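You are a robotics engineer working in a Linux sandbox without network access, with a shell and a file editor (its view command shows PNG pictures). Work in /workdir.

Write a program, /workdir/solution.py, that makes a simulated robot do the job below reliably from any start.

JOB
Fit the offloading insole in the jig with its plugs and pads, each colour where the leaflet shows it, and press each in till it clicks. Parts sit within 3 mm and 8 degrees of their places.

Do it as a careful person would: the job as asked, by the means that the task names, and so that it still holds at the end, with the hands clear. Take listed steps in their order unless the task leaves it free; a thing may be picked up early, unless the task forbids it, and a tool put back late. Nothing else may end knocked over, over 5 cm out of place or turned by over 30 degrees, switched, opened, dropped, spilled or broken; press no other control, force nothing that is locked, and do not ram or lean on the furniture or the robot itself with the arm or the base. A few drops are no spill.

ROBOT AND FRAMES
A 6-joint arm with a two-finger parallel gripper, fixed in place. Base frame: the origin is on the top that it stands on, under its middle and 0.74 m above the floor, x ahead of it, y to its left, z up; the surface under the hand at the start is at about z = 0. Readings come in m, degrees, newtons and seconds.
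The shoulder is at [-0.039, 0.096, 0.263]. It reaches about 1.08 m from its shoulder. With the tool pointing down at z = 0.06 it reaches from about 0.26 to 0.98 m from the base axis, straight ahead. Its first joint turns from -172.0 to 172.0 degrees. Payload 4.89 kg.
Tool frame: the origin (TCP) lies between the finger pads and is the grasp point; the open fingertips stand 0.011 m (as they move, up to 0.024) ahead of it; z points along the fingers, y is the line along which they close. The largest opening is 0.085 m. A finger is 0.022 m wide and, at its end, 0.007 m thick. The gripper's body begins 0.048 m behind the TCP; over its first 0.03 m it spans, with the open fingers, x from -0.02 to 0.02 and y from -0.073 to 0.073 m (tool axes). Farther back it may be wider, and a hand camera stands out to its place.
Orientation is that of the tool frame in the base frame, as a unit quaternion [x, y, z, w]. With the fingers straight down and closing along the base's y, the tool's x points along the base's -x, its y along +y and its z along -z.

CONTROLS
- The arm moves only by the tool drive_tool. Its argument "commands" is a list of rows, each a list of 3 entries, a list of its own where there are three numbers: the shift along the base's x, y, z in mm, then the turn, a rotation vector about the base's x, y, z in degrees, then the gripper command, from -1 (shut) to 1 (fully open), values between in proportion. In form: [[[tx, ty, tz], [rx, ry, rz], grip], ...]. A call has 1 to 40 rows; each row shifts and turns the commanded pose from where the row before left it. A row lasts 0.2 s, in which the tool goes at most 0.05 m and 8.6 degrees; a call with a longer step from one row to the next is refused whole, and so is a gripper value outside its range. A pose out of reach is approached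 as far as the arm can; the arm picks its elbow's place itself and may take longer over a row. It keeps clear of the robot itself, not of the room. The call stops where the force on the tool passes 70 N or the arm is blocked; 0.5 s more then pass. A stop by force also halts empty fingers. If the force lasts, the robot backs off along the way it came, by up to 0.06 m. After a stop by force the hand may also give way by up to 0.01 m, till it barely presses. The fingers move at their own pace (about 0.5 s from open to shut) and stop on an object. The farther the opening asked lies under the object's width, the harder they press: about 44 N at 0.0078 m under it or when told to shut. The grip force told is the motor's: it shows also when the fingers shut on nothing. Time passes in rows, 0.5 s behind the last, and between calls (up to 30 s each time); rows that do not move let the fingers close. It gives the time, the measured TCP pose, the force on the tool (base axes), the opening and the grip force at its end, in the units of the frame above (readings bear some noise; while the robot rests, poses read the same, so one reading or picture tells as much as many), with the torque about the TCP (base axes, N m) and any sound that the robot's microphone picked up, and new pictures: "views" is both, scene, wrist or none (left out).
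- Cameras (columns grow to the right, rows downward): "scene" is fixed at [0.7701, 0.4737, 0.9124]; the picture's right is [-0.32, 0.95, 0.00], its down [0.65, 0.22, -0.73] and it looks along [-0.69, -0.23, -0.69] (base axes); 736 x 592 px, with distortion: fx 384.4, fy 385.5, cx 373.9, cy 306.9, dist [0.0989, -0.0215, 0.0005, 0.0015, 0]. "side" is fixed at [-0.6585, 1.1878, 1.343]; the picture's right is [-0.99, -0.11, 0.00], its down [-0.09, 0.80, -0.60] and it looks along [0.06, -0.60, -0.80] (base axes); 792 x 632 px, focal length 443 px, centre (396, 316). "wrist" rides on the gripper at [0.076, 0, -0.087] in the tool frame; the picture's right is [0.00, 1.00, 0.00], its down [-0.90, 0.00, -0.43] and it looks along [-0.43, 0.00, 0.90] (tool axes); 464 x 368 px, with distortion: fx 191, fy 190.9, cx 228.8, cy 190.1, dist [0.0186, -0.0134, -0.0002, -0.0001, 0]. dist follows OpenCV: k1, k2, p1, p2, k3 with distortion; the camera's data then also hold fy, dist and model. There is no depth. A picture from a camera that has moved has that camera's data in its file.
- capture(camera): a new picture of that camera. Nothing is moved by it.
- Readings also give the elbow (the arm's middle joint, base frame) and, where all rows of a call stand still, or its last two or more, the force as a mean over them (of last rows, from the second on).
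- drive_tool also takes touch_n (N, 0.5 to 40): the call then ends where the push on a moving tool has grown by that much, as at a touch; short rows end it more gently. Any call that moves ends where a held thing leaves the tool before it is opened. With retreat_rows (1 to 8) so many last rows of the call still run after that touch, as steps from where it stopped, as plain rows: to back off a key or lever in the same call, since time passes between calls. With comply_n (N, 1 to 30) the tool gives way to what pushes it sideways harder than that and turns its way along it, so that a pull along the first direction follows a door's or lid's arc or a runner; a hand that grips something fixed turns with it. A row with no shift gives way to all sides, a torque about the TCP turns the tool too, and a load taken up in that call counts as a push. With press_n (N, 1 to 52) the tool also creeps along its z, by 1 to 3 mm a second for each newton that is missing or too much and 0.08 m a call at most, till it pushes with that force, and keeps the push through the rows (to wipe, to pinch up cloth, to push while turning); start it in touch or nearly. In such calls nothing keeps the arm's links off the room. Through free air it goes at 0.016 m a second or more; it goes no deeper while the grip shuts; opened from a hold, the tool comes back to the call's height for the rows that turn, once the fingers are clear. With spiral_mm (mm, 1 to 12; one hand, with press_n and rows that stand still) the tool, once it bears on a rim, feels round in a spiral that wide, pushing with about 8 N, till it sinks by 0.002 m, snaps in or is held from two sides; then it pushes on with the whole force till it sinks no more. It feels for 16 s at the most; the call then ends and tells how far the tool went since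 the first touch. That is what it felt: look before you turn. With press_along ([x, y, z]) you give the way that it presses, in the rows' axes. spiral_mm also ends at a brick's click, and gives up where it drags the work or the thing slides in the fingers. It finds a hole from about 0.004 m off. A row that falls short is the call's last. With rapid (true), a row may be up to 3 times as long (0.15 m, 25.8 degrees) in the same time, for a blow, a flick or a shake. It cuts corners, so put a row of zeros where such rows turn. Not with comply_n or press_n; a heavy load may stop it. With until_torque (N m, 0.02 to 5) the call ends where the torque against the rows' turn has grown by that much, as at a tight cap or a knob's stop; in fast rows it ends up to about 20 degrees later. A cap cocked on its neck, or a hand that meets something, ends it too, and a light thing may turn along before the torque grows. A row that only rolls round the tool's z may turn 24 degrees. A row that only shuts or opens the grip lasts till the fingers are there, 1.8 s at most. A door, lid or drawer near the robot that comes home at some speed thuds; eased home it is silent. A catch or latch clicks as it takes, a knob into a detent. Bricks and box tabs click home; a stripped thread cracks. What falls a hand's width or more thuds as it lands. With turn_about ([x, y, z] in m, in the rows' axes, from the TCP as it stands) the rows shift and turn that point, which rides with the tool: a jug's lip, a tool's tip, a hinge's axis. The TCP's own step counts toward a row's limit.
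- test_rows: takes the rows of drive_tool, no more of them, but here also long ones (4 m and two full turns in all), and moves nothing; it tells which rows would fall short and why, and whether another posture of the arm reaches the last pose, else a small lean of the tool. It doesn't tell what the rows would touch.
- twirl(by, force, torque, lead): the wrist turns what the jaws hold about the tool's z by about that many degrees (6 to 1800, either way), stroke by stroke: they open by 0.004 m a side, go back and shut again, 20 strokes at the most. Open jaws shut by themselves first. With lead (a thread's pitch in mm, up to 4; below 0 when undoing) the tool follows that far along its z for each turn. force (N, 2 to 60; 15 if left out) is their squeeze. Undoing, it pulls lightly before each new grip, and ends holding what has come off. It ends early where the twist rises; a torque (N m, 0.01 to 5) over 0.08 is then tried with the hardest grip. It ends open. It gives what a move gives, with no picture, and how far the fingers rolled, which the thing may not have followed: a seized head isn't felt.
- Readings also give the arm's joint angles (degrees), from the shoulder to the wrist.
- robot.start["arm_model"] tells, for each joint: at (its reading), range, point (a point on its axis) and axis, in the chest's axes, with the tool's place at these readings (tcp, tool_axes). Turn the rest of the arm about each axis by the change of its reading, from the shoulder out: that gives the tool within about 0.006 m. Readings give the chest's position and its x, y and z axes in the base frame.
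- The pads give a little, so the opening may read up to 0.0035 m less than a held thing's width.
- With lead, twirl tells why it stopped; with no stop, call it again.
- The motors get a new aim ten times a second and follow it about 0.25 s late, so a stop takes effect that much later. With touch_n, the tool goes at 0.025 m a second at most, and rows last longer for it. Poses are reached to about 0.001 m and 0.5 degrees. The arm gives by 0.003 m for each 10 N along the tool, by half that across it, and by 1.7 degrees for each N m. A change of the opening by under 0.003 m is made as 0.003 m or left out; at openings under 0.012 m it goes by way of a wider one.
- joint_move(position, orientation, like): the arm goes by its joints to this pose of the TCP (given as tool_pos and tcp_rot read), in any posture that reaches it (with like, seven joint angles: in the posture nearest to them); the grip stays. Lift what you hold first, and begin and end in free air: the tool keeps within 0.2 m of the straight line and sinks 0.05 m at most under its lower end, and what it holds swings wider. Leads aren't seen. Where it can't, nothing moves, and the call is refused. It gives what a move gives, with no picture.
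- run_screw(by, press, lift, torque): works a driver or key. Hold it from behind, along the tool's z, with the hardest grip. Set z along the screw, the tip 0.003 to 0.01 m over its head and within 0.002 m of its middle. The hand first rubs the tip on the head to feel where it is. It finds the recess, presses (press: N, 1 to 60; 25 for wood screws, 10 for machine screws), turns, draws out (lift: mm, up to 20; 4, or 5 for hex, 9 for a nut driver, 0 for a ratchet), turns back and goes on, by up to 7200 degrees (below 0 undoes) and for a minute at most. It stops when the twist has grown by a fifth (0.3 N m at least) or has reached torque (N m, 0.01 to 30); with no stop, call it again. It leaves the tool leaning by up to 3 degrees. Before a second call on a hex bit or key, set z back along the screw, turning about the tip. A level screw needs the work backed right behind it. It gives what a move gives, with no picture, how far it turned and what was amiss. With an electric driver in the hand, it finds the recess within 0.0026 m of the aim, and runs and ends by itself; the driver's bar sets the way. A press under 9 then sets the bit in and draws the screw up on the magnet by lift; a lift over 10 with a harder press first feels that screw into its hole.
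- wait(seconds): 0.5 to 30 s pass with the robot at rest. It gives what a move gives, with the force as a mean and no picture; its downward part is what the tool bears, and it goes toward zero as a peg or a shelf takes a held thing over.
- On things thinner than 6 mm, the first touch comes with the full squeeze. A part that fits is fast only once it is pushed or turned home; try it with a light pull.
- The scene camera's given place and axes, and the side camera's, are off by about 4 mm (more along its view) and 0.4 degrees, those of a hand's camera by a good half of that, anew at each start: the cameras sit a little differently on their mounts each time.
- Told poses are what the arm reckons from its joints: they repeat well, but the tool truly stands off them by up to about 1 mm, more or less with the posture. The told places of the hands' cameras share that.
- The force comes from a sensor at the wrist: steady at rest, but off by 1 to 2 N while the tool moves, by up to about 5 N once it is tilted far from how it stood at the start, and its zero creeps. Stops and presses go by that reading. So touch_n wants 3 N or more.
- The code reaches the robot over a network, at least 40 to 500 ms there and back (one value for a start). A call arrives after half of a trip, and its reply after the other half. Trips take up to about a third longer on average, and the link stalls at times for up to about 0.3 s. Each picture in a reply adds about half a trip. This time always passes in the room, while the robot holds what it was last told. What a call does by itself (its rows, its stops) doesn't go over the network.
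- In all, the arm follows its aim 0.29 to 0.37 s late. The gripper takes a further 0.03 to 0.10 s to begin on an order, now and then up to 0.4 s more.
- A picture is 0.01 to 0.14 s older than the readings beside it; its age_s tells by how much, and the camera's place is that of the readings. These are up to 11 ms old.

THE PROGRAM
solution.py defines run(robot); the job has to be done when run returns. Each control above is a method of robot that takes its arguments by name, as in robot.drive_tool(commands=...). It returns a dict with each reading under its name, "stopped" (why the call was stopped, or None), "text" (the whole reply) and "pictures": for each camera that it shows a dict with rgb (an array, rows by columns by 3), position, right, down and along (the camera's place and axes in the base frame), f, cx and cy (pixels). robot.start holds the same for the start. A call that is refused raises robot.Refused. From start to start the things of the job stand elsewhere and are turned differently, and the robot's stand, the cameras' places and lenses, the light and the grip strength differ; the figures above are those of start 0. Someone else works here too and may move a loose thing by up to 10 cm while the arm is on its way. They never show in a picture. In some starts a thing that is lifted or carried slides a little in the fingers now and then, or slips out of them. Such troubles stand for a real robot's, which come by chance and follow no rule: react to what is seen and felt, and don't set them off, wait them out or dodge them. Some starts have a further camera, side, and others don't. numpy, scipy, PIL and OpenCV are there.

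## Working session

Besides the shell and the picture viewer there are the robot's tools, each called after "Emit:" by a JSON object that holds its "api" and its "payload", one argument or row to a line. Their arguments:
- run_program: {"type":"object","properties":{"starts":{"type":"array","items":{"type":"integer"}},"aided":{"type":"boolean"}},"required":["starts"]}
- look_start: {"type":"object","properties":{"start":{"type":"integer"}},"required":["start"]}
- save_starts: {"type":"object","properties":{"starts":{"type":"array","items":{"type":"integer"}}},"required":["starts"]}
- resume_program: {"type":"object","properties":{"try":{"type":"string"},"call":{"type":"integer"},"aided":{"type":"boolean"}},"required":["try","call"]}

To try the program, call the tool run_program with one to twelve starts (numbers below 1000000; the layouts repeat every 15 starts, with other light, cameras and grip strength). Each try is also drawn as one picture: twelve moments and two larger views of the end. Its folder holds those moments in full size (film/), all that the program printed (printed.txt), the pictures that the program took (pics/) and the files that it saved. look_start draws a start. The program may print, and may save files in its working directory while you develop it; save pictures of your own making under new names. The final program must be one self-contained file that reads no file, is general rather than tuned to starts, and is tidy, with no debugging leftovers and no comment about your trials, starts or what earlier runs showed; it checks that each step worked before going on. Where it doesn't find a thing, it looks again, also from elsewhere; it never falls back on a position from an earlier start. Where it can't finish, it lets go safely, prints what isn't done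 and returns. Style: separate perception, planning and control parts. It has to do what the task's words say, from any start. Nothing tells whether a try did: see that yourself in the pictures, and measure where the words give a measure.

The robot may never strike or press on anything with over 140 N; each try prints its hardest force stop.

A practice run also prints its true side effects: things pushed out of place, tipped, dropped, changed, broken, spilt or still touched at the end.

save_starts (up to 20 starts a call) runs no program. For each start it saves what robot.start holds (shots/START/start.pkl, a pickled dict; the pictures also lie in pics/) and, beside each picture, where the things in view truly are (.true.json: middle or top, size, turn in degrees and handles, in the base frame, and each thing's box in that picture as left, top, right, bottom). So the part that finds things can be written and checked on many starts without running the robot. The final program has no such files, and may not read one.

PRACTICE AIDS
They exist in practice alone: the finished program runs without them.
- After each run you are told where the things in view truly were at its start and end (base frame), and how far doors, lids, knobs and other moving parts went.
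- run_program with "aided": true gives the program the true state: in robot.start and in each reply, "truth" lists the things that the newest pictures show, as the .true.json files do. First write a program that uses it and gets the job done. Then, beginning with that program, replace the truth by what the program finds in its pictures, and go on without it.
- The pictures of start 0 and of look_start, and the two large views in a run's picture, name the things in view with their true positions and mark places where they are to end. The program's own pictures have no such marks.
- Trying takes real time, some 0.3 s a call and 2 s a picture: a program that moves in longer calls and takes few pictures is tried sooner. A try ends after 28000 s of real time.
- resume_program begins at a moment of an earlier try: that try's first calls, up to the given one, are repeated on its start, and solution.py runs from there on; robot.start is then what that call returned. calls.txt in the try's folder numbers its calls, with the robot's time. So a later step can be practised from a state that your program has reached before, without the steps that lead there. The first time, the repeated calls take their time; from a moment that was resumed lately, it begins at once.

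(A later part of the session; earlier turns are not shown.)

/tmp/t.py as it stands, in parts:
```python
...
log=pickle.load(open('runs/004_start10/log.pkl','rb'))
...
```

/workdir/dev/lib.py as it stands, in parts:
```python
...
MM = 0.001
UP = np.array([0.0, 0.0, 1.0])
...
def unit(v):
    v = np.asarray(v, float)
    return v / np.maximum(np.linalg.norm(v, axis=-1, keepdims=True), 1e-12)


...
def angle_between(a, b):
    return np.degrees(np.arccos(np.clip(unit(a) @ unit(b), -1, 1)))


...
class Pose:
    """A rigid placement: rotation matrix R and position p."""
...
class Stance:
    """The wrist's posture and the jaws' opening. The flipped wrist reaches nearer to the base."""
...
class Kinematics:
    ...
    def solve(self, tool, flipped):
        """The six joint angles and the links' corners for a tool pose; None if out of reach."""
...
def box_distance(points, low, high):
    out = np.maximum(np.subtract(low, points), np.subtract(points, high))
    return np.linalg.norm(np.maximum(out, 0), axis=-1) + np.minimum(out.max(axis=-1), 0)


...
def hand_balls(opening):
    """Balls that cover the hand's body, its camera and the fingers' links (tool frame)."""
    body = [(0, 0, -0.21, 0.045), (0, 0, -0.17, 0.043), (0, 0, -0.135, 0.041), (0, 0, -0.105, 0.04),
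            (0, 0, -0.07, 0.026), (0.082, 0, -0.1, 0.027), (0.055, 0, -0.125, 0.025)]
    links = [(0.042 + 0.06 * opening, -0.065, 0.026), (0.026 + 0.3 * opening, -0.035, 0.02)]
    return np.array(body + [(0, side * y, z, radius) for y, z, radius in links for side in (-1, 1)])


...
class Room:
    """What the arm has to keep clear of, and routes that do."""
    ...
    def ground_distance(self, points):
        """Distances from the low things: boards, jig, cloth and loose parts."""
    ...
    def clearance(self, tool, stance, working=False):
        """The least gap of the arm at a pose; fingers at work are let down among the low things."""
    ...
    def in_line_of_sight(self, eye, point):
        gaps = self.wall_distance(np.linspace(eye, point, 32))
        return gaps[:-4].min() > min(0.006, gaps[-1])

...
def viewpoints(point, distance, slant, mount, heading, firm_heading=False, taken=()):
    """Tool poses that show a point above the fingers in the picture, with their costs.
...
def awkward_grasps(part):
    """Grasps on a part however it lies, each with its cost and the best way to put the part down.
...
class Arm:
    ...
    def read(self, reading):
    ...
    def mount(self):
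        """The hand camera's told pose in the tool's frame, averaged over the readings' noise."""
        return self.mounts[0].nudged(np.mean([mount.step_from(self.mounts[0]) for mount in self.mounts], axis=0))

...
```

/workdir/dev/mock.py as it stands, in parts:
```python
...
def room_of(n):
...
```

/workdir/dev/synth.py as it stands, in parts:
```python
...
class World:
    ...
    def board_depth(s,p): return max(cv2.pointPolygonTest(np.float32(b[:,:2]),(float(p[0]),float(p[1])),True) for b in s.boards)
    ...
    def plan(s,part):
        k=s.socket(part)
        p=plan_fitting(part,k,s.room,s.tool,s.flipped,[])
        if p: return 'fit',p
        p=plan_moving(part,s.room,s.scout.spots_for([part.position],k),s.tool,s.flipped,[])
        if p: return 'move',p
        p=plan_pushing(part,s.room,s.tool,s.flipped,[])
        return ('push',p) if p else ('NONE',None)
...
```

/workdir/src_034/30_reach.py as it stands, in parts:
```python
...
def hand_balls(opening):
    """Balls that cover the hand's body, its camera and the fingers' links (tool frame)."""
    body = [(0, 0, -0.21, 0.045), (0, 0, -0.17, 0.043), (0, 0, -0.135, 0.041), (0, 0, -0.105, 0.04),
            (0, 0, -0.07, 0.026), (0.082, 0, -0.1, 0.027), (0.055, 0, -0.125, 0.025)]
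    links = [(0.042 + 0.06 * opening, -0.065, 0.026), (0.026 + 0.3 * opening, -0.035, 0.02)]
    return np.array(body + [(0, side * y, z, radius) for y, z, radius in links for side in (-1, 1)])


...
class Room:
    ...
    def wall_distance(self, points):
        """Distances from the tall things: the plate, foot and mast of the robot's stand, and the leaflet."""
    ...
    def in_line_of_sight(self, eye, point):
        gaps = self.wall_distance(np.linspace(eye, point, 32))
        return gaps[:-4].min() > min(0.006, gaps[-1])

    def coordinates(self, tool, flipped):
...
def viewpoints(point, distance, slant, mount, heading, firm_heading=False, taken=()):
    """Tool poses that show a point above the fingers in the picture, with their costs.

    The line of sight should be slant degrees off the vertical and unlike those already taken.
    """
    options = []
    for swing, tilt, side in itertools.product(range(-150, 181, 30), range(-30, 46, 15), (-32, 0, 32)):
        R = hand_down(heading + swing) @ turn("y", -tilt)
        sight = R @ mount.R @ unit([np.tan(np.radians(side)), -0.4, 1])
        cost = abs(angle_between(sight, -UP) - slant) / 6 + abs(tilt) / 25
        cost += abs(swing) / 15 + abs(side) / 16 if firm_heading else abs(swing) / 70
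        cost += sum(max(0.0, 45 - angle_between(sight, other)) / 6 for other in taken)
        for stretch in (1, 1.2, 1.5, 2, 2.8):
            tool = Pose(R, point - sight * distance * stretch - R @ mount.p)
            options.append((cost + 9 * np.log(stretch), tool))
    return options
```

```bash
cd /workdir && cat src/28_parts.py
```

```text
# ======================================================================================
# Perception: loose parts
# ======================================================================================

LYING_HEIGHT = 0.013


@dataclass(eq=False)
class Sighting:
    """A patch that may be a loose part; doubt grows as its size departs from the part's."""
    colour: str
    position: np.ndarray
    doubt: float = 0.0
    blob: Blob = None


def well_seen(view, points):
    """Whether points appear clear of the hand, near enough and steeply enough to tell a part."""
    sight = points - view.camera.p
    distance = np.linalg.norm(sight, axis=-1)
    return view.look_up(points, view.rgb)[1] & (distance < 0.5) & (-sight[..., 2] > 0.6 * distance)


def sight_parts(view, palette, hidden):
    sightings = []
    for colour, shape in SHAPE_OF.items():
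        for blob in find_blobs(view, palette, colour, hidden):
            position = view.on_plane([blob.pixel], LYING_HEIGHT)[0]
            sight = position - view.camera.p
            facing = unit(sight) @ view.camera.R[:, 2]
            size = blob.area * (sight @ sight) * facing ** 3 / view.focal.prod() / shape.area
            span = np.linalg.norm(view.on_plane(blob.hull, LYING_HEIGHT) - position, axis=1).max()
            if 0.25 < size < 2.4 and span < 1.5 * shape.radius + 5 * MM and well_seen(view, position[None])[0]:
                sightings.append(Sighting(colour, position, abs(np.log(size)), blob))
    return sightings


def triangulate(blobs):
    """The point nearest to the lines of sight of some blobs."""
    weight, pull = 1e-3 * np.outer(UP, UP), 1e-3 * LYING_HEIGHT * UP
    for blob in blobs:
        ray = blob.view.rays([blob.pixel])[0]
        across = np.eye(3) - np.outer(ray, ray)
        weight, pull = weight + across, pull + across @ blob.view.camera.p
    return np.linalg.solve(weight, pull)


def resting_ways(shape):
    """Rough attitudes, each with its turn about the vertical left open: upright first."""
    bearings = np.arange(0, 360 / shape.symmetry, 30 if shape.flat_top else 90)
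    tilts = (35, 90) if shape.flat_top else (30, 90, 155)
    ways = [np.eye(3)] + [turn("x", tilt) @ turn("z", b) for tilt in tilts for b in bearings]
    if shape.flat_top:
        return ways
    return [way @ shortest_turn(shape.long_axis, [1, 0, 0]) for way in ways + [turn("x", 180)]]


def fit_part(shape, outlines):
    """The pose that explains a part's outlines best, however it lies, and its mismatch."""
    middle = triangulate([outline.blob for outline in outlines])
    free = belief([30, 30, 30, 60, 60, 60])

    def posed(R):
        return Pose(R, middle - R @ (shape.centroid + [0, 0, shape.height / 2]))

    def roughness(pose):
        return sum(np.abs(outline.errors(shape, pose)[0] * outline.sigma).mean() for outline in outlines)

    starts = [min((posed(turn("z", yaw + half) @ way) for yaw in range(0, 180, 20)), key=roughness)
              for way in resting_ways(shape) for half in (0, 180)]
    fits = sorted((fit_shape(shape, outlines, start, free, 8) for start in starts), key=lambda fit: fit.misfit)
    poses = [fit_shape(shape, outlines, fit.pose, free, 20).pose for fit in fits[:4]]
    pose = min(poses, key=lambda pose: mismatch(shape, outlines, pose))
    axes = [shape.long_axis] + ([] if shape.flat_top else [UP, np.cross(UP, shape.long_axis)])
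    poses = [pose] + [fit_shape(shape, outlines, shape.half_turned(pose, axis), free, 20).pose for axis in axes]
    pose = min(poses, key=lambda pose: mismatch(shape, outlines, pose))
    if shape.flat_top and pose.tilt > 90:
        pose = shape.overturned(pose)
    if pose.tilt < 45 and np.ptp(pose(at_height(shape.outline, 0))[:, 2]) < 0.6 * BOARD_TOP:
        pose = settle(shape, outlines, pose)
    return pose, mismatch(shape, outlines, pose)


def nearest_floor(height):
    return min((0, BOARD_TOP, JIG_TOP, INSOLE_TOP), key=lambda floor: abs(floor - height))


def mismatch(shape, outlines, pose):
    """How badly a pose suits the outlines, each allowed a small shift, and the surface below."""
    leeway = belief([0.5, 0.5, 0.5, 0.1, 0.1, 0.1])
    misfit = np.mean([fit_shape(shape, [outline], pose, leeway, 4).misfit for outline in outlines])
    lowest = pose(shape.points)[:, 2].min()
    return misfit + min(0.15 * ((lowest - nearest_floor(lowest)) / MM) ** 2, 0.6) + 0.05 * (pose.tilt > 120)


def settle(shape, outlines, pose):
    """Refits a part that lies flat, drawn towards the height of the nearest surface."""
    floor = nearest_floor(pose.p[2])
    pose = fit_shape(shape, outlines, level([*pose.p[:2], floor], pose.yaw), belief([30, 30, 30, 0.01, 0.01, 60])).pose
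    return level(pose.p + UP * np.clip(floor - pose.p[2], -MM, MM) / 2, pose.yaw)


def right_way_up(shape, pose, outline):
    """Evidence (above 0: for) that a flat-topped part has its ends as in the pose and not swapped.

    The underside's chamfer is twice as wide as the top's bevel, which shows in the shading
    across each edge that faces the camera.
    """
    view = outline.view
    pose = fit_shape(shape, [outline], pose, belief([1, 1, 1, 1, 1, 2])).pose
    steps = np.arange(-2.5, 12, 0.5)
    profiles = []
    for (a, b), (z, end) in itertools.product(zip(shape.outline, np.roll(shape.outline, -1, axis=0)),
                                              ((shape.WALL_TOP, 1), (shape.LEAD_IN, -1))):
        rim = at_height(np.linspace(a, b, 12)[2:-2], z)
        outward = np.r_[unit([b[1] - a[1], a[0] - b[0]]), 0]
        if unit(view.camera.p - pose(rim[4])) @ pose.R @ unit(outward + end * UP) < 0.45:
            continue
        pixels = view.project(pose(rim))
        along = unit(pixels[-1] - pixels[0])
        across = (view.project(pose(rim + (end * UP - outward) * MM)) - pixels).mean(axis=0)
        across -= (across @ along) * along
        widths = np.linalg.norm(across) / MM * np.array([shape.BEVEL, shape.LEAD_IN])[::end]
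        if widths.max() > 2.5:
            at = steps[steps < widths.max() + 3]
            profile = view.sample(pixels[:, None] + at[:, None] * unit(across)).mean(axis=0)
            profiles.append((at, profile, widths))
    if not profiles:
        return 0.0
    errors = np.array([[[band_error(at, profile, width, blur) for width in widths]
                        for at, profile, widths in profiles] for blur in (0.6, 0.8, 1.05, 1.35)])
    kept, swapped = errors.sum(axis=1).min(axis=0) + 10 * len(profiles)
    return float(np.log(swapped / kept))


def band_error(at, profile, width, blur):
    """What is left of a profile after fitting a blurred band of this width between two surfaces."""
    errors = []
    for shift in (-0.4, -0.2, 0, 0.2, 0.4):
        edges = [0.5 + 0.5 * np.tanh(0.85 * (at - shift - place) / blur) for place in (0, width)]
        terms = np.stack([np.ones_like(at), at, *edges], axis=1)
        errors.append(np.square(profile - terms @ np.linalg.lstsq(terms, profile, rcond=None)[0]).sum())
    return min(errors)


def rim_mask(view, insole):
    """The pixels on or next to the insole's edge and the rims of its pockets."""
    mask = view.fill([])
    for polygon in [INSOLE_EDGE] + [socket.rim for socket in SOCKETS]:
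        cv2.polylines(mask, [np.int32(np.round(view.project(insole(at_height(polygon, 0)))))], True, 1, 4)
    return mask


def fit_held(view, shape, hold, clutter=0):
    """A held part's pose in the tool's frame from its outline, or None if it isn't about as expected."""
    hidden, expected = view.hand_mask(1) | clutter, view.tool @ hold
    prior = belief([1.2, 0.5, 0.2, 0.2, 0.4, 2.5], view.tool.R)
    best, most = None, 5
    for shift in (0, -1.5 * MM, 1.5 * MM):
        pose, matched = expected.shifted(shift * view.tool.R[:, 0]), 0
        for _ in range(3):
            hull = cv2.convexHull(np.float32(view.project(pose(shape.points))))[:, 0]
            outline = Outline(Blob(view, "", hull.mean(axis=0), 0.0, hull), hidden, bleed=0)
            if len(outline.points) <= 5:
                break
            pose = fit_shape(shape, [outline], pose, prior, 8, expected).pose
            error, slope = outline.errors(shape, pose)
            endways = np.abs(slope[:, :3] @ view.tool.R[:, 0]) > np.abs(slope[:, :3] @ view.tool.R[:, 1]) / 2
            matched = np.sum(endways & (np.abs(error * outline.sigma) < 0.6))
        if matched > most:
            best, most = view.tool.inv() @ pose, matched + 2
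    return best


class Terrain:
    """The heights round a part: table, boards, the jig and other parts, but not the part itself."""

    REACH, CELL, CLUTTER = 0.09, 1 * MM, 0.04

    def __init__(self, target, others, palette, insole, centre):
        view = target.blob.view
        self.low = centre[:2] - self.REACH
        grid = raster(self.low, centre[:2] + self.REACH, self.CELL, BOARD_TOP)
        labels, known = view.look_up(grid, palette.label(view))
        bare = labels == palette.index("table")
        known &= bare | (labels == palette.index("wood"))
        known &= view.look_up(grid, view.fill([view.on_plane(target.blob.hull, LYING_HEIGHT)], 2))[0] == 0
        known = ndimage.binary_erosion(known & bare) | ndimage.binary_erosion(known & ~bare)
        nearest = ndimage.distance_transform_edt(~known, return_distances=False, return_indices=True)
        heights = np.float32(np.where(bare[tuple(nearest)], 0, BOARD_TOP))
        paint(heights, insole(at_height(JIG, 0)), self.low, self.CELL, JIG_TOP)
        paint(heights, insole(at_height(INSOLE_EDGE * [1.06, 1.15], 0)), self.low, self.CELL, INSOLE_TOP)
        for blob in (other.blob for other in others if other.blob):
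            paint(heights, blob.view.on_plane(blob.hull, LYING_HEIGHT), self.low, self.CELL, self.CLUTTER)
        self.heights = cv2.dilate(heights, cv2.getStructuringElement(cv2.MORPH_ELLIPSE, (5, 5)))

    def under(self, points):
        cells = np.clip(np.round((points[..., :2] - self.low) / self.CELL).astype(int), 0, min(self.heights.shape) - 1)
        return self.heights[cells[..., 1], cells[..., 0]]


@dataclass
class Part:
    """A loose part as measured from close by."""
    colour: str
    shape: Shape
    pose: Pose
    terrain: Terrain
    way_up_known: bool

    @property
    def position(self):
        return self.pose(self.shape.centre)

    @property
    def upright(self):
        return self.way_up_known and self.pose.tilt < 1


def free_spots(view, palette, insole):
    """Points with bare table or bare board all round them, where a part can be put down."""
    disc = raster([-0.05, -0.05], [0.051, 0.051], 0.01)
    disc = disc[np.linalg.norm(disc, axis=-1) < 0.052]
    places = [(x, 0.14, 0, "table") for x in (-0.1, -0.05, 0, 0.05, 0.1)]
    places += [(side * x, y, BOARD_TOP, "wood") for side in (-1, 1) for x in (0.25, 0.31, 0.37)
               for y in (-0.04, 0.01, 0.06, 0.11)]
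    spots = []
    for x, y, z, surface in places:
        spot = insole([x, y, z - INSOLE_TOP])
        labels, in_sight = view.look_up(spot + disc, palette.label(view))
        if in_sight.all() and np.mean(labels == palette.index(surface)) > 0.85:
            spots.append(spot)
    return spots


def find_heaps(view, palette, insole):
    """Posts (x, y, radius, height) that cover the cloth lying behind the boards."""
    cell = 0.01
    grid = insole(raster([-0.7, 0.2], [0.7, 0.5], cell, 0.01))
    cloth = view.look_up(grid, palette.mask(view, "blue"))[0] & well_seen(view, grid)
    cloth = ndimage.binary_opening(ndimage.binary_closing(cloth, np.ones((3, 3))), np.ones((4, 4)))
    heights = np.minimum(0.02 + 1.5 * cell * ndimage.distance_transform_edt(cloth), 0.11)
    posts = np.dstack([grid[..., :2], np.full(cloth.shape, cell), heights])
    return posts[::2, ::2][cloth[::2, ::2]]
```

```bash
cd /workdir && python3 - <<'E'
import re
p='src/30_reach.py'; s=open(p).read()
s=s.replace("""        gaps = self.wall_distance(np.linspace(eye, point, 32))
        return gaps[:-4].min() > min(0.006, gaps[-1])
""","""        gaps = self.wall_distance(np.vstack([point, np.linspace(point + 0.025 * unit(eye - point), eye, 64)]))
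        return gaps[1:].min() > min(0.006, gaps[0])
""")
s=s.replace("""            (0, 0, -0.07, 0.026), (0.082, 0, -0.1, 0.027), (0.055, 0, -0.125, 0.025)]
""","""            (0, 0, -0.07, 0.026), (0.082, 0, -0.1, 0.027), (0.055, 0, -0.125, 0.025),
            (-0.042, -0.01, -0.09, 0.013), (-0.042, 0.01, -0.09, 0.013)]
""")
s=s.replace("""        for stretch in (1, 1.2, 1.5, 2, 2.8):
            tool = Pose(R, point - sight * distance * stretch - R @ mount.p)
            options.append((cost + 9 * np.log(stretch), tool))
""","""        options += [(cost + 9 * np.log(stretch), Pose(R, point - sight * distance * stretch - R @ mount.p))
                    for stretch in (1, 1.2, 1.5, 2, 2.8, 4, 5.5) if distance * stretch < 0.49]
""")
open(p,'w').write(s)
E
dev/build.sh final; cat dev/mock.py | head -40; sed -n 1,75p src/20_see.py
```

```text
"""offline room for a saved start"""
import sys,json,glob,pickle; sys.path.insert(0,'/workdir/dev')
from rl import *
def things(n):
    out={}
    for f in glob.glob(f'/workdir/shots/{n}/pics/*.true.json'):
        for t in json.load(open(f))['things']: out[(t['name'],tuple(t['centre']))]=t
    return list(out.values())
def room_of(n):
    start=pickle.load(open(f'/workdir/shots/{n}/start.pkl','rb'))
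    room=Room(Kinematics(start)); T={t['name']:t for t in things(n)}
    if 'offloading insole' in T:
        t=T['offloading insole']; room.insole=level([*t['centre'][:2],INSOLE_TOP],t['yaw'])
    else: return start,None,None,None
    v=View(start['pictures']['wrist']); tool=Pose(Rotation.from_quat(start['tcp_rot']).as_matrix(),start['tool_pos'])
    l=T.get('insole leaflet'); leaf=l and level([*l['centre'][:2],0],l['yaw'])@Pose(p=[0,-.0984,0])
    return start,room,tool.inv()@v.told,leaf


# ======================================================================================
# Perception: pictures and colours
# ======================================================================================

def raster(low, high, cell, z=0.0):
    """A level grid of points, rows along y and columns along x."""
    x, y = np.meshgrid(np.arange(low[0], high[0], cell), np.arange(low[1], high[1], cell))
    return np.stack([x, y, np.full_like(x, z)], -1)


def paint(canvas, polygon, low, cell, value):
    """Fills a polygon, given in metres, on the image of a raster."""
    cv2.fillPoly(canvas, [np.round((polygon[:, :2] - low) / cell * 16).astype(np.int32)], value, shift=4)


class View:
    """One picture with its camera; for the hand camera also the tool's pose and opening."""

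    def __init__(self, picture):
        self.rgb = np.asarray(picture["rgb"], np.float32)
        axes = np.array([picture["right"], picture["down"], picture["along"]]).T
        self.told = Pose(Rotation.from_matrix(axes).as_matrix(), picture["position"])
        self.camera = self.told
        self.focal = np.array([picture["f"], picture.get("fy", picture["f"])])
        self.centre = np.array([picture["cx"], picture["cy"]])
        self.dist = np.array(picture.get("dist", [0] * 5), float)
        self.size = np.array(self.rgb.shape[1::-1])
        self.tool = None
        self.opening = None
        self.labels = None

    def project(self, points, camera=None):
        """Pixels of points; those behind the camera or far off its axis land far outside."""
        camera = camera or self.camera
        q = (np.asarray(points, float) - camera.p) @ camera.R
        xy = q[..., :2] / np.maximum(q[..., 2:], 1e-4)
        x, y = xy[..., 0], xy[..., 1]
        k1, k2, p1, p2, k3 = self.dist
        r2 = np.minimum(x * x + y * y, 2.5)
        scale = 1 + r2 * (k1 + r2 * (k2 + r2 * k3))
        skew = 2 * (p1 * np.clip(y, -2, 2) + p2 * np.clip(x, -2, 2))
        return np.stack([x * (scale + skew) + p2 * r2, y * (scale + skew) + p1 * r2], -1) * self.focal + self.centre

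    def rays(self, pixels):
        K = np.array([[self.focal[0], 0, self.centre[0]], [0, self.focal[1], self.centre[1]], [0, 0, 1]])
        xy = cv2.undistortPoints(np.array(pixels, float).reshape(-1, 1, 2), K, self.dist).reshape(-1, 2)
        return unit(np.c_[xy, np.ones(len(xy))]) @ self.camera.R.T

    def on_plane(self, pixels, plane):
        """Where the pixels' rays meet the xy plane of a pose, or a level plane at a height."""
        plane = plane if isinstance(plane, Pose) else Pose(p=[0, 0, plane])
        rays, normal = self.rays(pixels), plane.R[:, 2]
        return self.camera.p + rays * ((plane.p - self.camera.p) @ normal / (rays @ normal))[:, None]

    def inside(self, pixels, margin=2):
        return ((pixels >= margin) & (pixels <= self.size - 1 - margin)).all(axis=-1)

    def sample(self, pixels, image=None, method=cv2.INTER_CUBIC):
        image = self.rgb if image is None else image
        grid = np.clip(np.atleast_2d(pixels), -9, 9999).astype(np.float32)
        values = cv2.remap(image, grid if grid.ndim == 3 else grid[None], None, method,
                           borderMode=cv2.BORDER_REPLICATE)
        return values if grid.ndim == 3 else values[0]

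    def fill(self, solids, grow=0):
        """Mask of the pixels covered by convex solids, each given by its corners."""
        mask = np.zeros(self.rgb.shape[:2], np.uint8)
        for corners in solids:
            ahead = corners[(corners - self.camera.p) @ self.camera.R[:, 2] > 0.005]
            if len(ahead) > 2:
                hull = cv2.convexHull(np.clip(self.project(ahead), -5000, 5000).astype(np.float32))
                cv2.fillConvexPoly(mask, np.round(hull * 16).astype(np.int32), 1, shift=4)
        return cv2.dilate(mask, np.ones((2 * grow + 1,) * 2, np.uint8))
```

```bash
cd /workdir && cat runs/034_start127/printed.txt | head -50; cat dev/x_under.py
```

```text
big toe: the red part clicked in
first ball: the red part clicked in
second ball: the yellow part wasn't gripped; trying again
second ball: the yellow part isn't where it was; trying again
second ball: the yellow part clicked in
fifth ball: there is no free viewpoint; trying again
fifth ball: the yellow part wasn't gripped; trying again
fifth ball: there is no free viewpoint; trying again
fifth ball: there is no free viewpoint; trying again
fifth ball: the yellow part isn't where it was; trying again
fifth ball: the yellow part isn't where it was; trying again
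fifth ball: the yellow part isn't where it was; trying again
fifth ball: the yellow part isn't where it was; trying again
fifth ball: the yellow part isn't where it was; trying again
fifth ball: the yellow part isn't where it was; trying again
fifth ball: the yellow part isn't where it was; trying again
fifth ball: no yellow part was found
third ball: the blue part clicked in
fourth ball: the blue part clicked in
heel: the pink part clicked in
side wedge: the purple part clicked in
arch: the green part clicked in
toe bar: the orange part clicked in
forefoot dome: the teal part clicked in
fifth ball: there is no free viewpoint; trying again
fifth ball: there is no free viewpoint; trying again
fifth ball: there is no free viewpoint; trying again
fifth ball: the yellow part isn't where it was; trying again
fifth ball: the yellow part isn't where it was; trying again
fifth ball: the yellow part isn't where it was; trying again
fifth ball: the yellow part isn't where it was; trying again
fifth ball: the yellow part isn't where it was; trying again
fifth ball: the yellow part isn't where it was; trying again
fifth ball: no yellow part was found
Not done: fifth ball


_wrap(G, 'plan_pushing', lambda r, part, *a: _say('  push', r and f"{_d(r.pick)} by {(r.drop.p-r.pick.p)/MM} flipped {r.stance.flipped}"))
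_wrap(Scout, 'note', lambda r, s, v: _sys._getframe(3).f_code.co_name == 'search' and _say('  sweep', _d(v.tool), ' '.join(f"{x.colour}({x.position[0]:.3f},{x.position[1]:.3f})d{x.doubt:.1f}" for x in r)))
def _explore(robot):
    arm = Arm(robot); scout = Scout(arm); fitter = Fitter(arm, scout)
    scout.find_insole(); steps = scout.read_leaflet(); scout.survey_boards()
    y = scout.room.insole.p[1]
    if y > 0: jobs = [('yellow', (0.185, -0.052), (0.136, -0.03))]
    elif any(s.colour == 'blue' and s.position[0] < 0.03 for s in scout.sightings): jobs = [('blue', (0.012, -0.276), (0.009, -0.21))]
    else: jobs = [('yellow', (0.198, -0.185), (0.113, -0.17))]
    for colour, at, to in jobs:
        lead = min((s for s in scout.sightings if s.colour == colour), key=lambda s: np.linalg.norm(s.position[:2] - at))
        part = scout.measure(lead)
        stroke = np.r_[np.array(to) - part.position[:2], 0]; stroke = stroke + 2 * MM * unit(stroke)
        plans = sorted(((e, Plan(p, p.shifted(stroke), p.inv() @ part.pose, 0, Stance(f, 0))) for e, p in pushers(part, stroke) for f in (False, True)), key=lambda o: o[0])
        plan = next(p for _, p in plans if all(workable(arm.room, Pose(p.pick.R, q), p.stance) for q in np.linspace(p.pick.p, p.drop.p, 7)) and routable(arm.room, p, arm.tool, arm.flipped))
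        _say('scenario push', _d(plan.pick), plan.stance)
        _say('pushed to', fitter.push(part, plan) / MM); arm.look()
        scout.keep(scout.sightings[:-1] + [Sighting(colour, part.position)])
        for socket, c in steps:
            if c == colour:
                try: fitter.fit(socket, c); _say(socket.name, 'clicked')
                except (Setback, Unfinished) as e: _say(socket.name, e)
Fitter.ATTEMPTS = 7
_run = _explore
```

```bash
cd /workdir/dev && cat > t38.py <<'E'
from synth import *
_,_,MOUNT,_=room_of(0)
def best_view(w,point,distance,slant=0,taken=(),flipped_now=False):
    opts=[(c+12*(f!=flipped_now),f,t) for c,t in viewpoints(point,distance,slant,MOUNT,0,False,taken) for f in (False,True)]
    for c,f,t in sorted(opts,key=lambda o:o[0]):
        if w.room.in_line_of_sight(t(MOUNT.p),point) and w.room.clearance(t,Stance(f))>Room.MARGIN:
            s=point-t(MOUNT.p); return s,f
    return None,None
def show(s,f): return 'none' if s is None else '%s d%.2f s%.0f'%('nf'[f],np.linalg.norm(s),angle_between(s,-UP))
if __name__=='__main__':
    L=int(sys.argv[1]); w=World(L)
    for xy in eval(sys.argv[2]):
        part=w.part('yellow',np.array(xy),17)
        if part is None: print(xy,'impossible'); continue
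        p=part.position; out=[]; taken=[]; f=False
        for d,sl in ((.18,0),(.12,33),(.12,33),(.063,33)):
            s,f2=best_view(w,p,d,sl,taken[-2:],f); out.append(show(s,f2))
            if s is not None: taken.append(s); f=f2
        t=time.time(); kind,pl=w.plan(part)
        print(xy,'edge %.0f plate %.0f'%(w.board_depth(p)/MM,box_distance(p[:2],[-.125,-.217],[.152,.127])/MM),' | '.join(out),kind,pl and 'lean %.0f'%angle_between(pl.pick.R[:,2],-UP),'t %.1f'%(time.time()-t),flush=True)
E
python3 t38.py 7 "[(.155,-.183),(.109,-.158),(.13,-.16),(.12,-.14),(.1,-.14),(.09,-.16),(.1,-.18),(.07,-.17),(.07,-.19),(.06,-.21),(.12,-.2),(.13,-.1),(.11,-.1)]" &
python3 t38.py 0 "[(.185,-.052),(.16,-.03),(.14,-.03),(.135,-.1),(.135,0),(.11,-.07),(.1,-.09)]" > /tmp/o0.txt; wait; cat /tmp/o0.txt
```

```text
(0.155, -0.183) edge 60 plate 3 n d0.18 s11 | n d0.14 s44 | n d0.18 s30 | n d0.18 s32 move lean 50 t 2.6
(0.109, -0.158) edge 35 plate -43 n d0.22 s49 | n d0.24 s55 | n d0.34 s49 | n d0.25 s49 NONE None t 27.6
(0.13, -0.16) edge 37 plate -22 n d0.18 s32 | n d0.24 s39 | n d0.24 s55 | n d0.18 s32 move lean 60 t 2.7
(0.12, -0.14) edge 17 plate -32 n d0.22 s39 | n d0.24 s39 | n d0.24 s55 | n d0.25 s39 NONE None t 19.9
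(0.1, -0.14) edge 17 plate -52 n d0.22 s49 | n d0.24 s55 | n d0.34 s55 | n d0.25 s49 NONE None t 20.8
(0.09, -0.16) edge 37 plate -57 n d0.22 s55 | n d0.24 s55 | n d0.24 s55 | n d0.25 s55 NONE None t 25.1
(0.1, -0.18) edge 57 plate -37 n d0.22 s44 | n d0.24 s49 | n d0.18 s55 | n d0.25 s44 NONE None t 25.9
(0.07, -0.17) edge 47 plate -47 n d0.22 s55 | n d0.24 s55 | n d0.24 s55 | n d0.25 s55 NONE None t 19.9
(0.07, -0.19) edge 67 plate -27 n d0.22 s39 | n d0.24 s39 | n d0.18 s55 | n d0.25 s39 move lean 61 t 2.8
(0.06, -0.21) edge 79 plate -7 n d0.18 s30 | n d0.18 s26 | n d0.14 s55 | n d0.18 s30 move lean 50 t 2.4
(0.12, -0.2) edge 77 plate -17 n d0.18 s30 | n d0.24 s39 | n d0.18 s35 | n d0.18 s30 move lean 50 t 2.5
(0.13, -0.1) edge -23 plate -22 n d0.18 s26 | n d0.24 s39 | n d0.24 s39 | n d0.18 s26 move lean 60 t 1.8
(0.11, -0.1) edge -23 plate -42 n d0.22 s39 | n d0.34 s55 | n d0.24 s39 | n d0.25 s39 NONE None t 6.1
(0.185, -0.052) edge 60 plate 33 n d0.22 s11 | n d0.18 s32 | n d0.18 s32 | n d0.18 s32 move lean 40 t 2.6
(0.16, -0.03) edge 35 plate 8 n d0.18 s26 | n d0.24 s32 | n d0.24 s39 | n d0.18 s26 move lean 50 t 2.5
(0.14, -0.03) edge 15 plate -12 n d0.18 s26 | n d0.24 s39 | n d0.24 s39 | n d0.18 s26 move lean 60 t 2.6
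(0.135, -0.1) edge 10 plate -17 n d0.18 s26 | n d0.24 s39 | n d0.24 s39 | n d0.18 s26 move lean 60 t 2.6
(0.135, 0) edge 10 plate -17 n d0.18 s26 | n d0.24 s39 | n d0.24 s39 | n d0.18 s26 move lean 60 t 2.6
(0.11, -0.07) edge -15 plate -42 n d0.22 s39 | n d0.34 s55 | n d0.24 s39 | n d0.25 s39 NONE None t 6.1
(0.1, -0.09) edge -25 plate -52 n d0.22 s49 | n d0.34 s49 | n d0.24 s49 | n d0.25 s55 NONE None t 2.7
```

```bash
cd /workdir/dev && cat > t39.py <<'E'
from synth import *
def terms(room,tool,stance):
    sol=room.kinematics.solve(tool,stance.flipped)
    if sol is None: return None
    angles,corner=sol; limits,origin=room.kinematics.limits,room.kinematics.origin
    balls=hand_balls(stance.opening); hand=np.c_[tool(balls[:,:3]),balls[:,3]]
    wd=room.wall_distance(hand[:,:3])-hand[:,3]; gd=room.ground_distance(hand[:,:3])-hand[:,3]
    return 'clear %.1f lim %.0f wall %.1f(ball %s) ground %.1f(ball %d)'%(room.clearance(tool,stance,True)/MM,np.minimum(angles-limits[:,0],limits[:,1]-angles).min(),wd.min()/MM,np.round(balls[wd.argmin()],3),gd.min()/MM,gd.argmin())
w=World(int(sys.argv[1]))
for xy in eval(sys.argv[2]):
    part=w.part('yellow',np.array(xy),17)
    o=[(w.room.clearance(pick,Stance(f,width+2*gap),True),cost,pick,Stance(f,width+2*gap),hold) for cost,pick,hold,width,gap,tilt,h in awkward_grasps(part) if angle_between(pick.R[:,2],-UP)>45 for f in (False,True)]
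    o.sort(key=lambda e:-e[0]); print(xy,len(o))
    for c,cost,pick,st,hold in o[:4]: print('  cost %.1f lean %.0f dir %.0f'%(cost,angle_between(pick.R[:,2],-UP),np.degrees(np.arctan2(pick.R[1,2],pick.R[0,2]))),st.flipped,np.round(pick.p/MM),np.round(hold(part.shape.centre)/MM),terms(w.room,pick,st))
E
python3 t39.py 7 "[(.109,-.158),(.12,-.14),(.1,-.18)]"; ls ../runs | tail; cat ../runs/037*/printed.txt | head -40
```

```text
(0.109, -0.158) 384
  cost 6.7 lean 70 dir 107 False [ 114. -175.   29.] [-8.  0. 22.] clear -0.8 lim 36 wall -0.4(ball [ 0.    0.   -0.07  0.03]) ground -0.8(ball 7)
  cost 6.7 lean 70 dir 167 False [ 126. -162.   29.] [-8.  0. 22.] clear -0.8 lim 26 wall 3.2(ball [ 0.   -0.04 -0.07  0.03]) ground -0.8(ball 7)
  cost 6.7 lean 70 dir 107 False [ 114. -173.   28.] [-8.  0. 20.] clear -1.4 lim 35 wall -1.4(ball [ 0.    0.   -0.07  0.03]) ground -1.4(ball 7)
  cost 6.7 lean 70 dir 167 False [ 124. -162.   28.] [-8.  0. 20.] clear -1.4 lim 25 wall 2.1(ball [ 0.   -0.04 -0.07  0.03]) ground -1.4(ball 7)
(0.12, -0.14) 386
  cost 7.5 lean 60 dir 167 False [ 137. -144.   31.] [-6. -0. 24.] clear 1.1 lim 20 wall 1.1(ball [ 0.   -0.03 -0.04  0.02]) ground 18.2(ball 7)
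  cost 10.4 lean 61 dir -179 False [ 136. -139.   32.] [-9. -0. 23.] clear -0.0 lim 16 wall -0.0(ball [ 0.   -0.03 -0.04  0.02]) ground 17.6(ball 12)
  cost 5.5 lean 60 dir 167 False [ 133. -143.   31.] [-8. -0. 20.] clear -0.1 lim 19 wall -0.1(ball [ 0.   -0.03 -0.04  0.02]) ground 18.4(ball 7)
  cost 6.5 lean 60 dir -163 True [ 137. -135.   31.] [-6.  0. 24.] clear -0.1 lim 31 wall 0.3(ball [ 0.    0.03 -0.04  0.02]) ground 18.2(ball 7)
(0.1, -0.18) 384
  cost 11.6 lean 61 dir 121 False [ 109. -193.   32.] [-8.  0. 23.] clear 0.1 lim 32 wall 0.1(ball [ 0.    0.04 -0.07  0.03]) ground 17.6(ball 8)
  cost 6.5 lean 60 dir 77 False [  96. -197.   31.] [-6. -0. 24.] clear -0.3 lim 31 wall -0.3(ball [ 0.   -0.04 -0.07  0.03]) ground 18.2(ball 7)
  cost 5.7 lean 70 dir 77 False [  96. -197.   29.] [-8.  0. 22.] clear -0.7 lim 37 wall 7.5(ball [ 0.   -0.03 -0.04  0.02]) ground -0.7(ball 7)
  cost 5.7 lean 70 dir 137 False [ 113. -192.   29.] [-9.  0. 22.] clear -0.7 lim 35 wall 0.5(ball [ 0.    0.   -0.07  0.03]) ground -0.7(ball 7)
032_start121
033_start121
034_start125
034_start126
034_start127
034_start128
034_start129
035_start127
036_start127
037_start127
66 0 down [-0.914 -0.003  0.407] support 0.0198 F [ 0.3 -0.1 12.8] contact [-0.014 -0.005  0.018]
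70 0 down [-0.938 -0.     0.345] support 0.0209 F [-2.3 -1.5  7.3] contact [-0.054 -0.008 -0.085]
75 0 down [-0.966  0.002  0.258] support 0.0299 F [-1.2 -0.5  5.6] contact [-0.053  0.017 -0.083]
80 0 down [-0.986 -0.     0.168] support 0.0382 F [-1.2  0.   5.9] contact [-0.052 -0.008 -0.076]
85 0 down [-0.996  0.002  0.086] support 0.0457 F [-0.4 -0.7  7. ] contact [-0.053  0.007 -0.083]
75 15 down [-0.933  0.255  0.255] support 0.0322 F [-1.1 -0.1  6.5] contact [-0.054  0.011 -0.083]
75 -15 down [-0.934 -0.25   0.255] support 0.0325 F [-0.3 -1.4  7. ] contact [-0.055 -0.007 -0.081]
80 30 down [-0.854  0.491  0.173] support 0.0388 F [-2.2 -0.7  7. ] contact [-0.051  0.023 -0.091]
80 -30 down [-0.854 -0.493  0.168] support 0.0391 F [-4.3 -1.6  7. ] contact [-0.054 -0.016 -0.092]
80 50 down [-0.635  0.753  0.175] support 0.0443 F [-2.2 -1.   7.6] contact [-0.012  0.065 -0.071]
70 90 down [-0.005  0.942  0.336] support 0.0381 F [-2.2  0.8  8.3] contact [-0.013  0.066 -0.072]
80 90 down [0.001 0.985 0.174] support 0.0522 F [-0.7 -1.   8. ] contact [ 0.013  0.065 -0.067]
```

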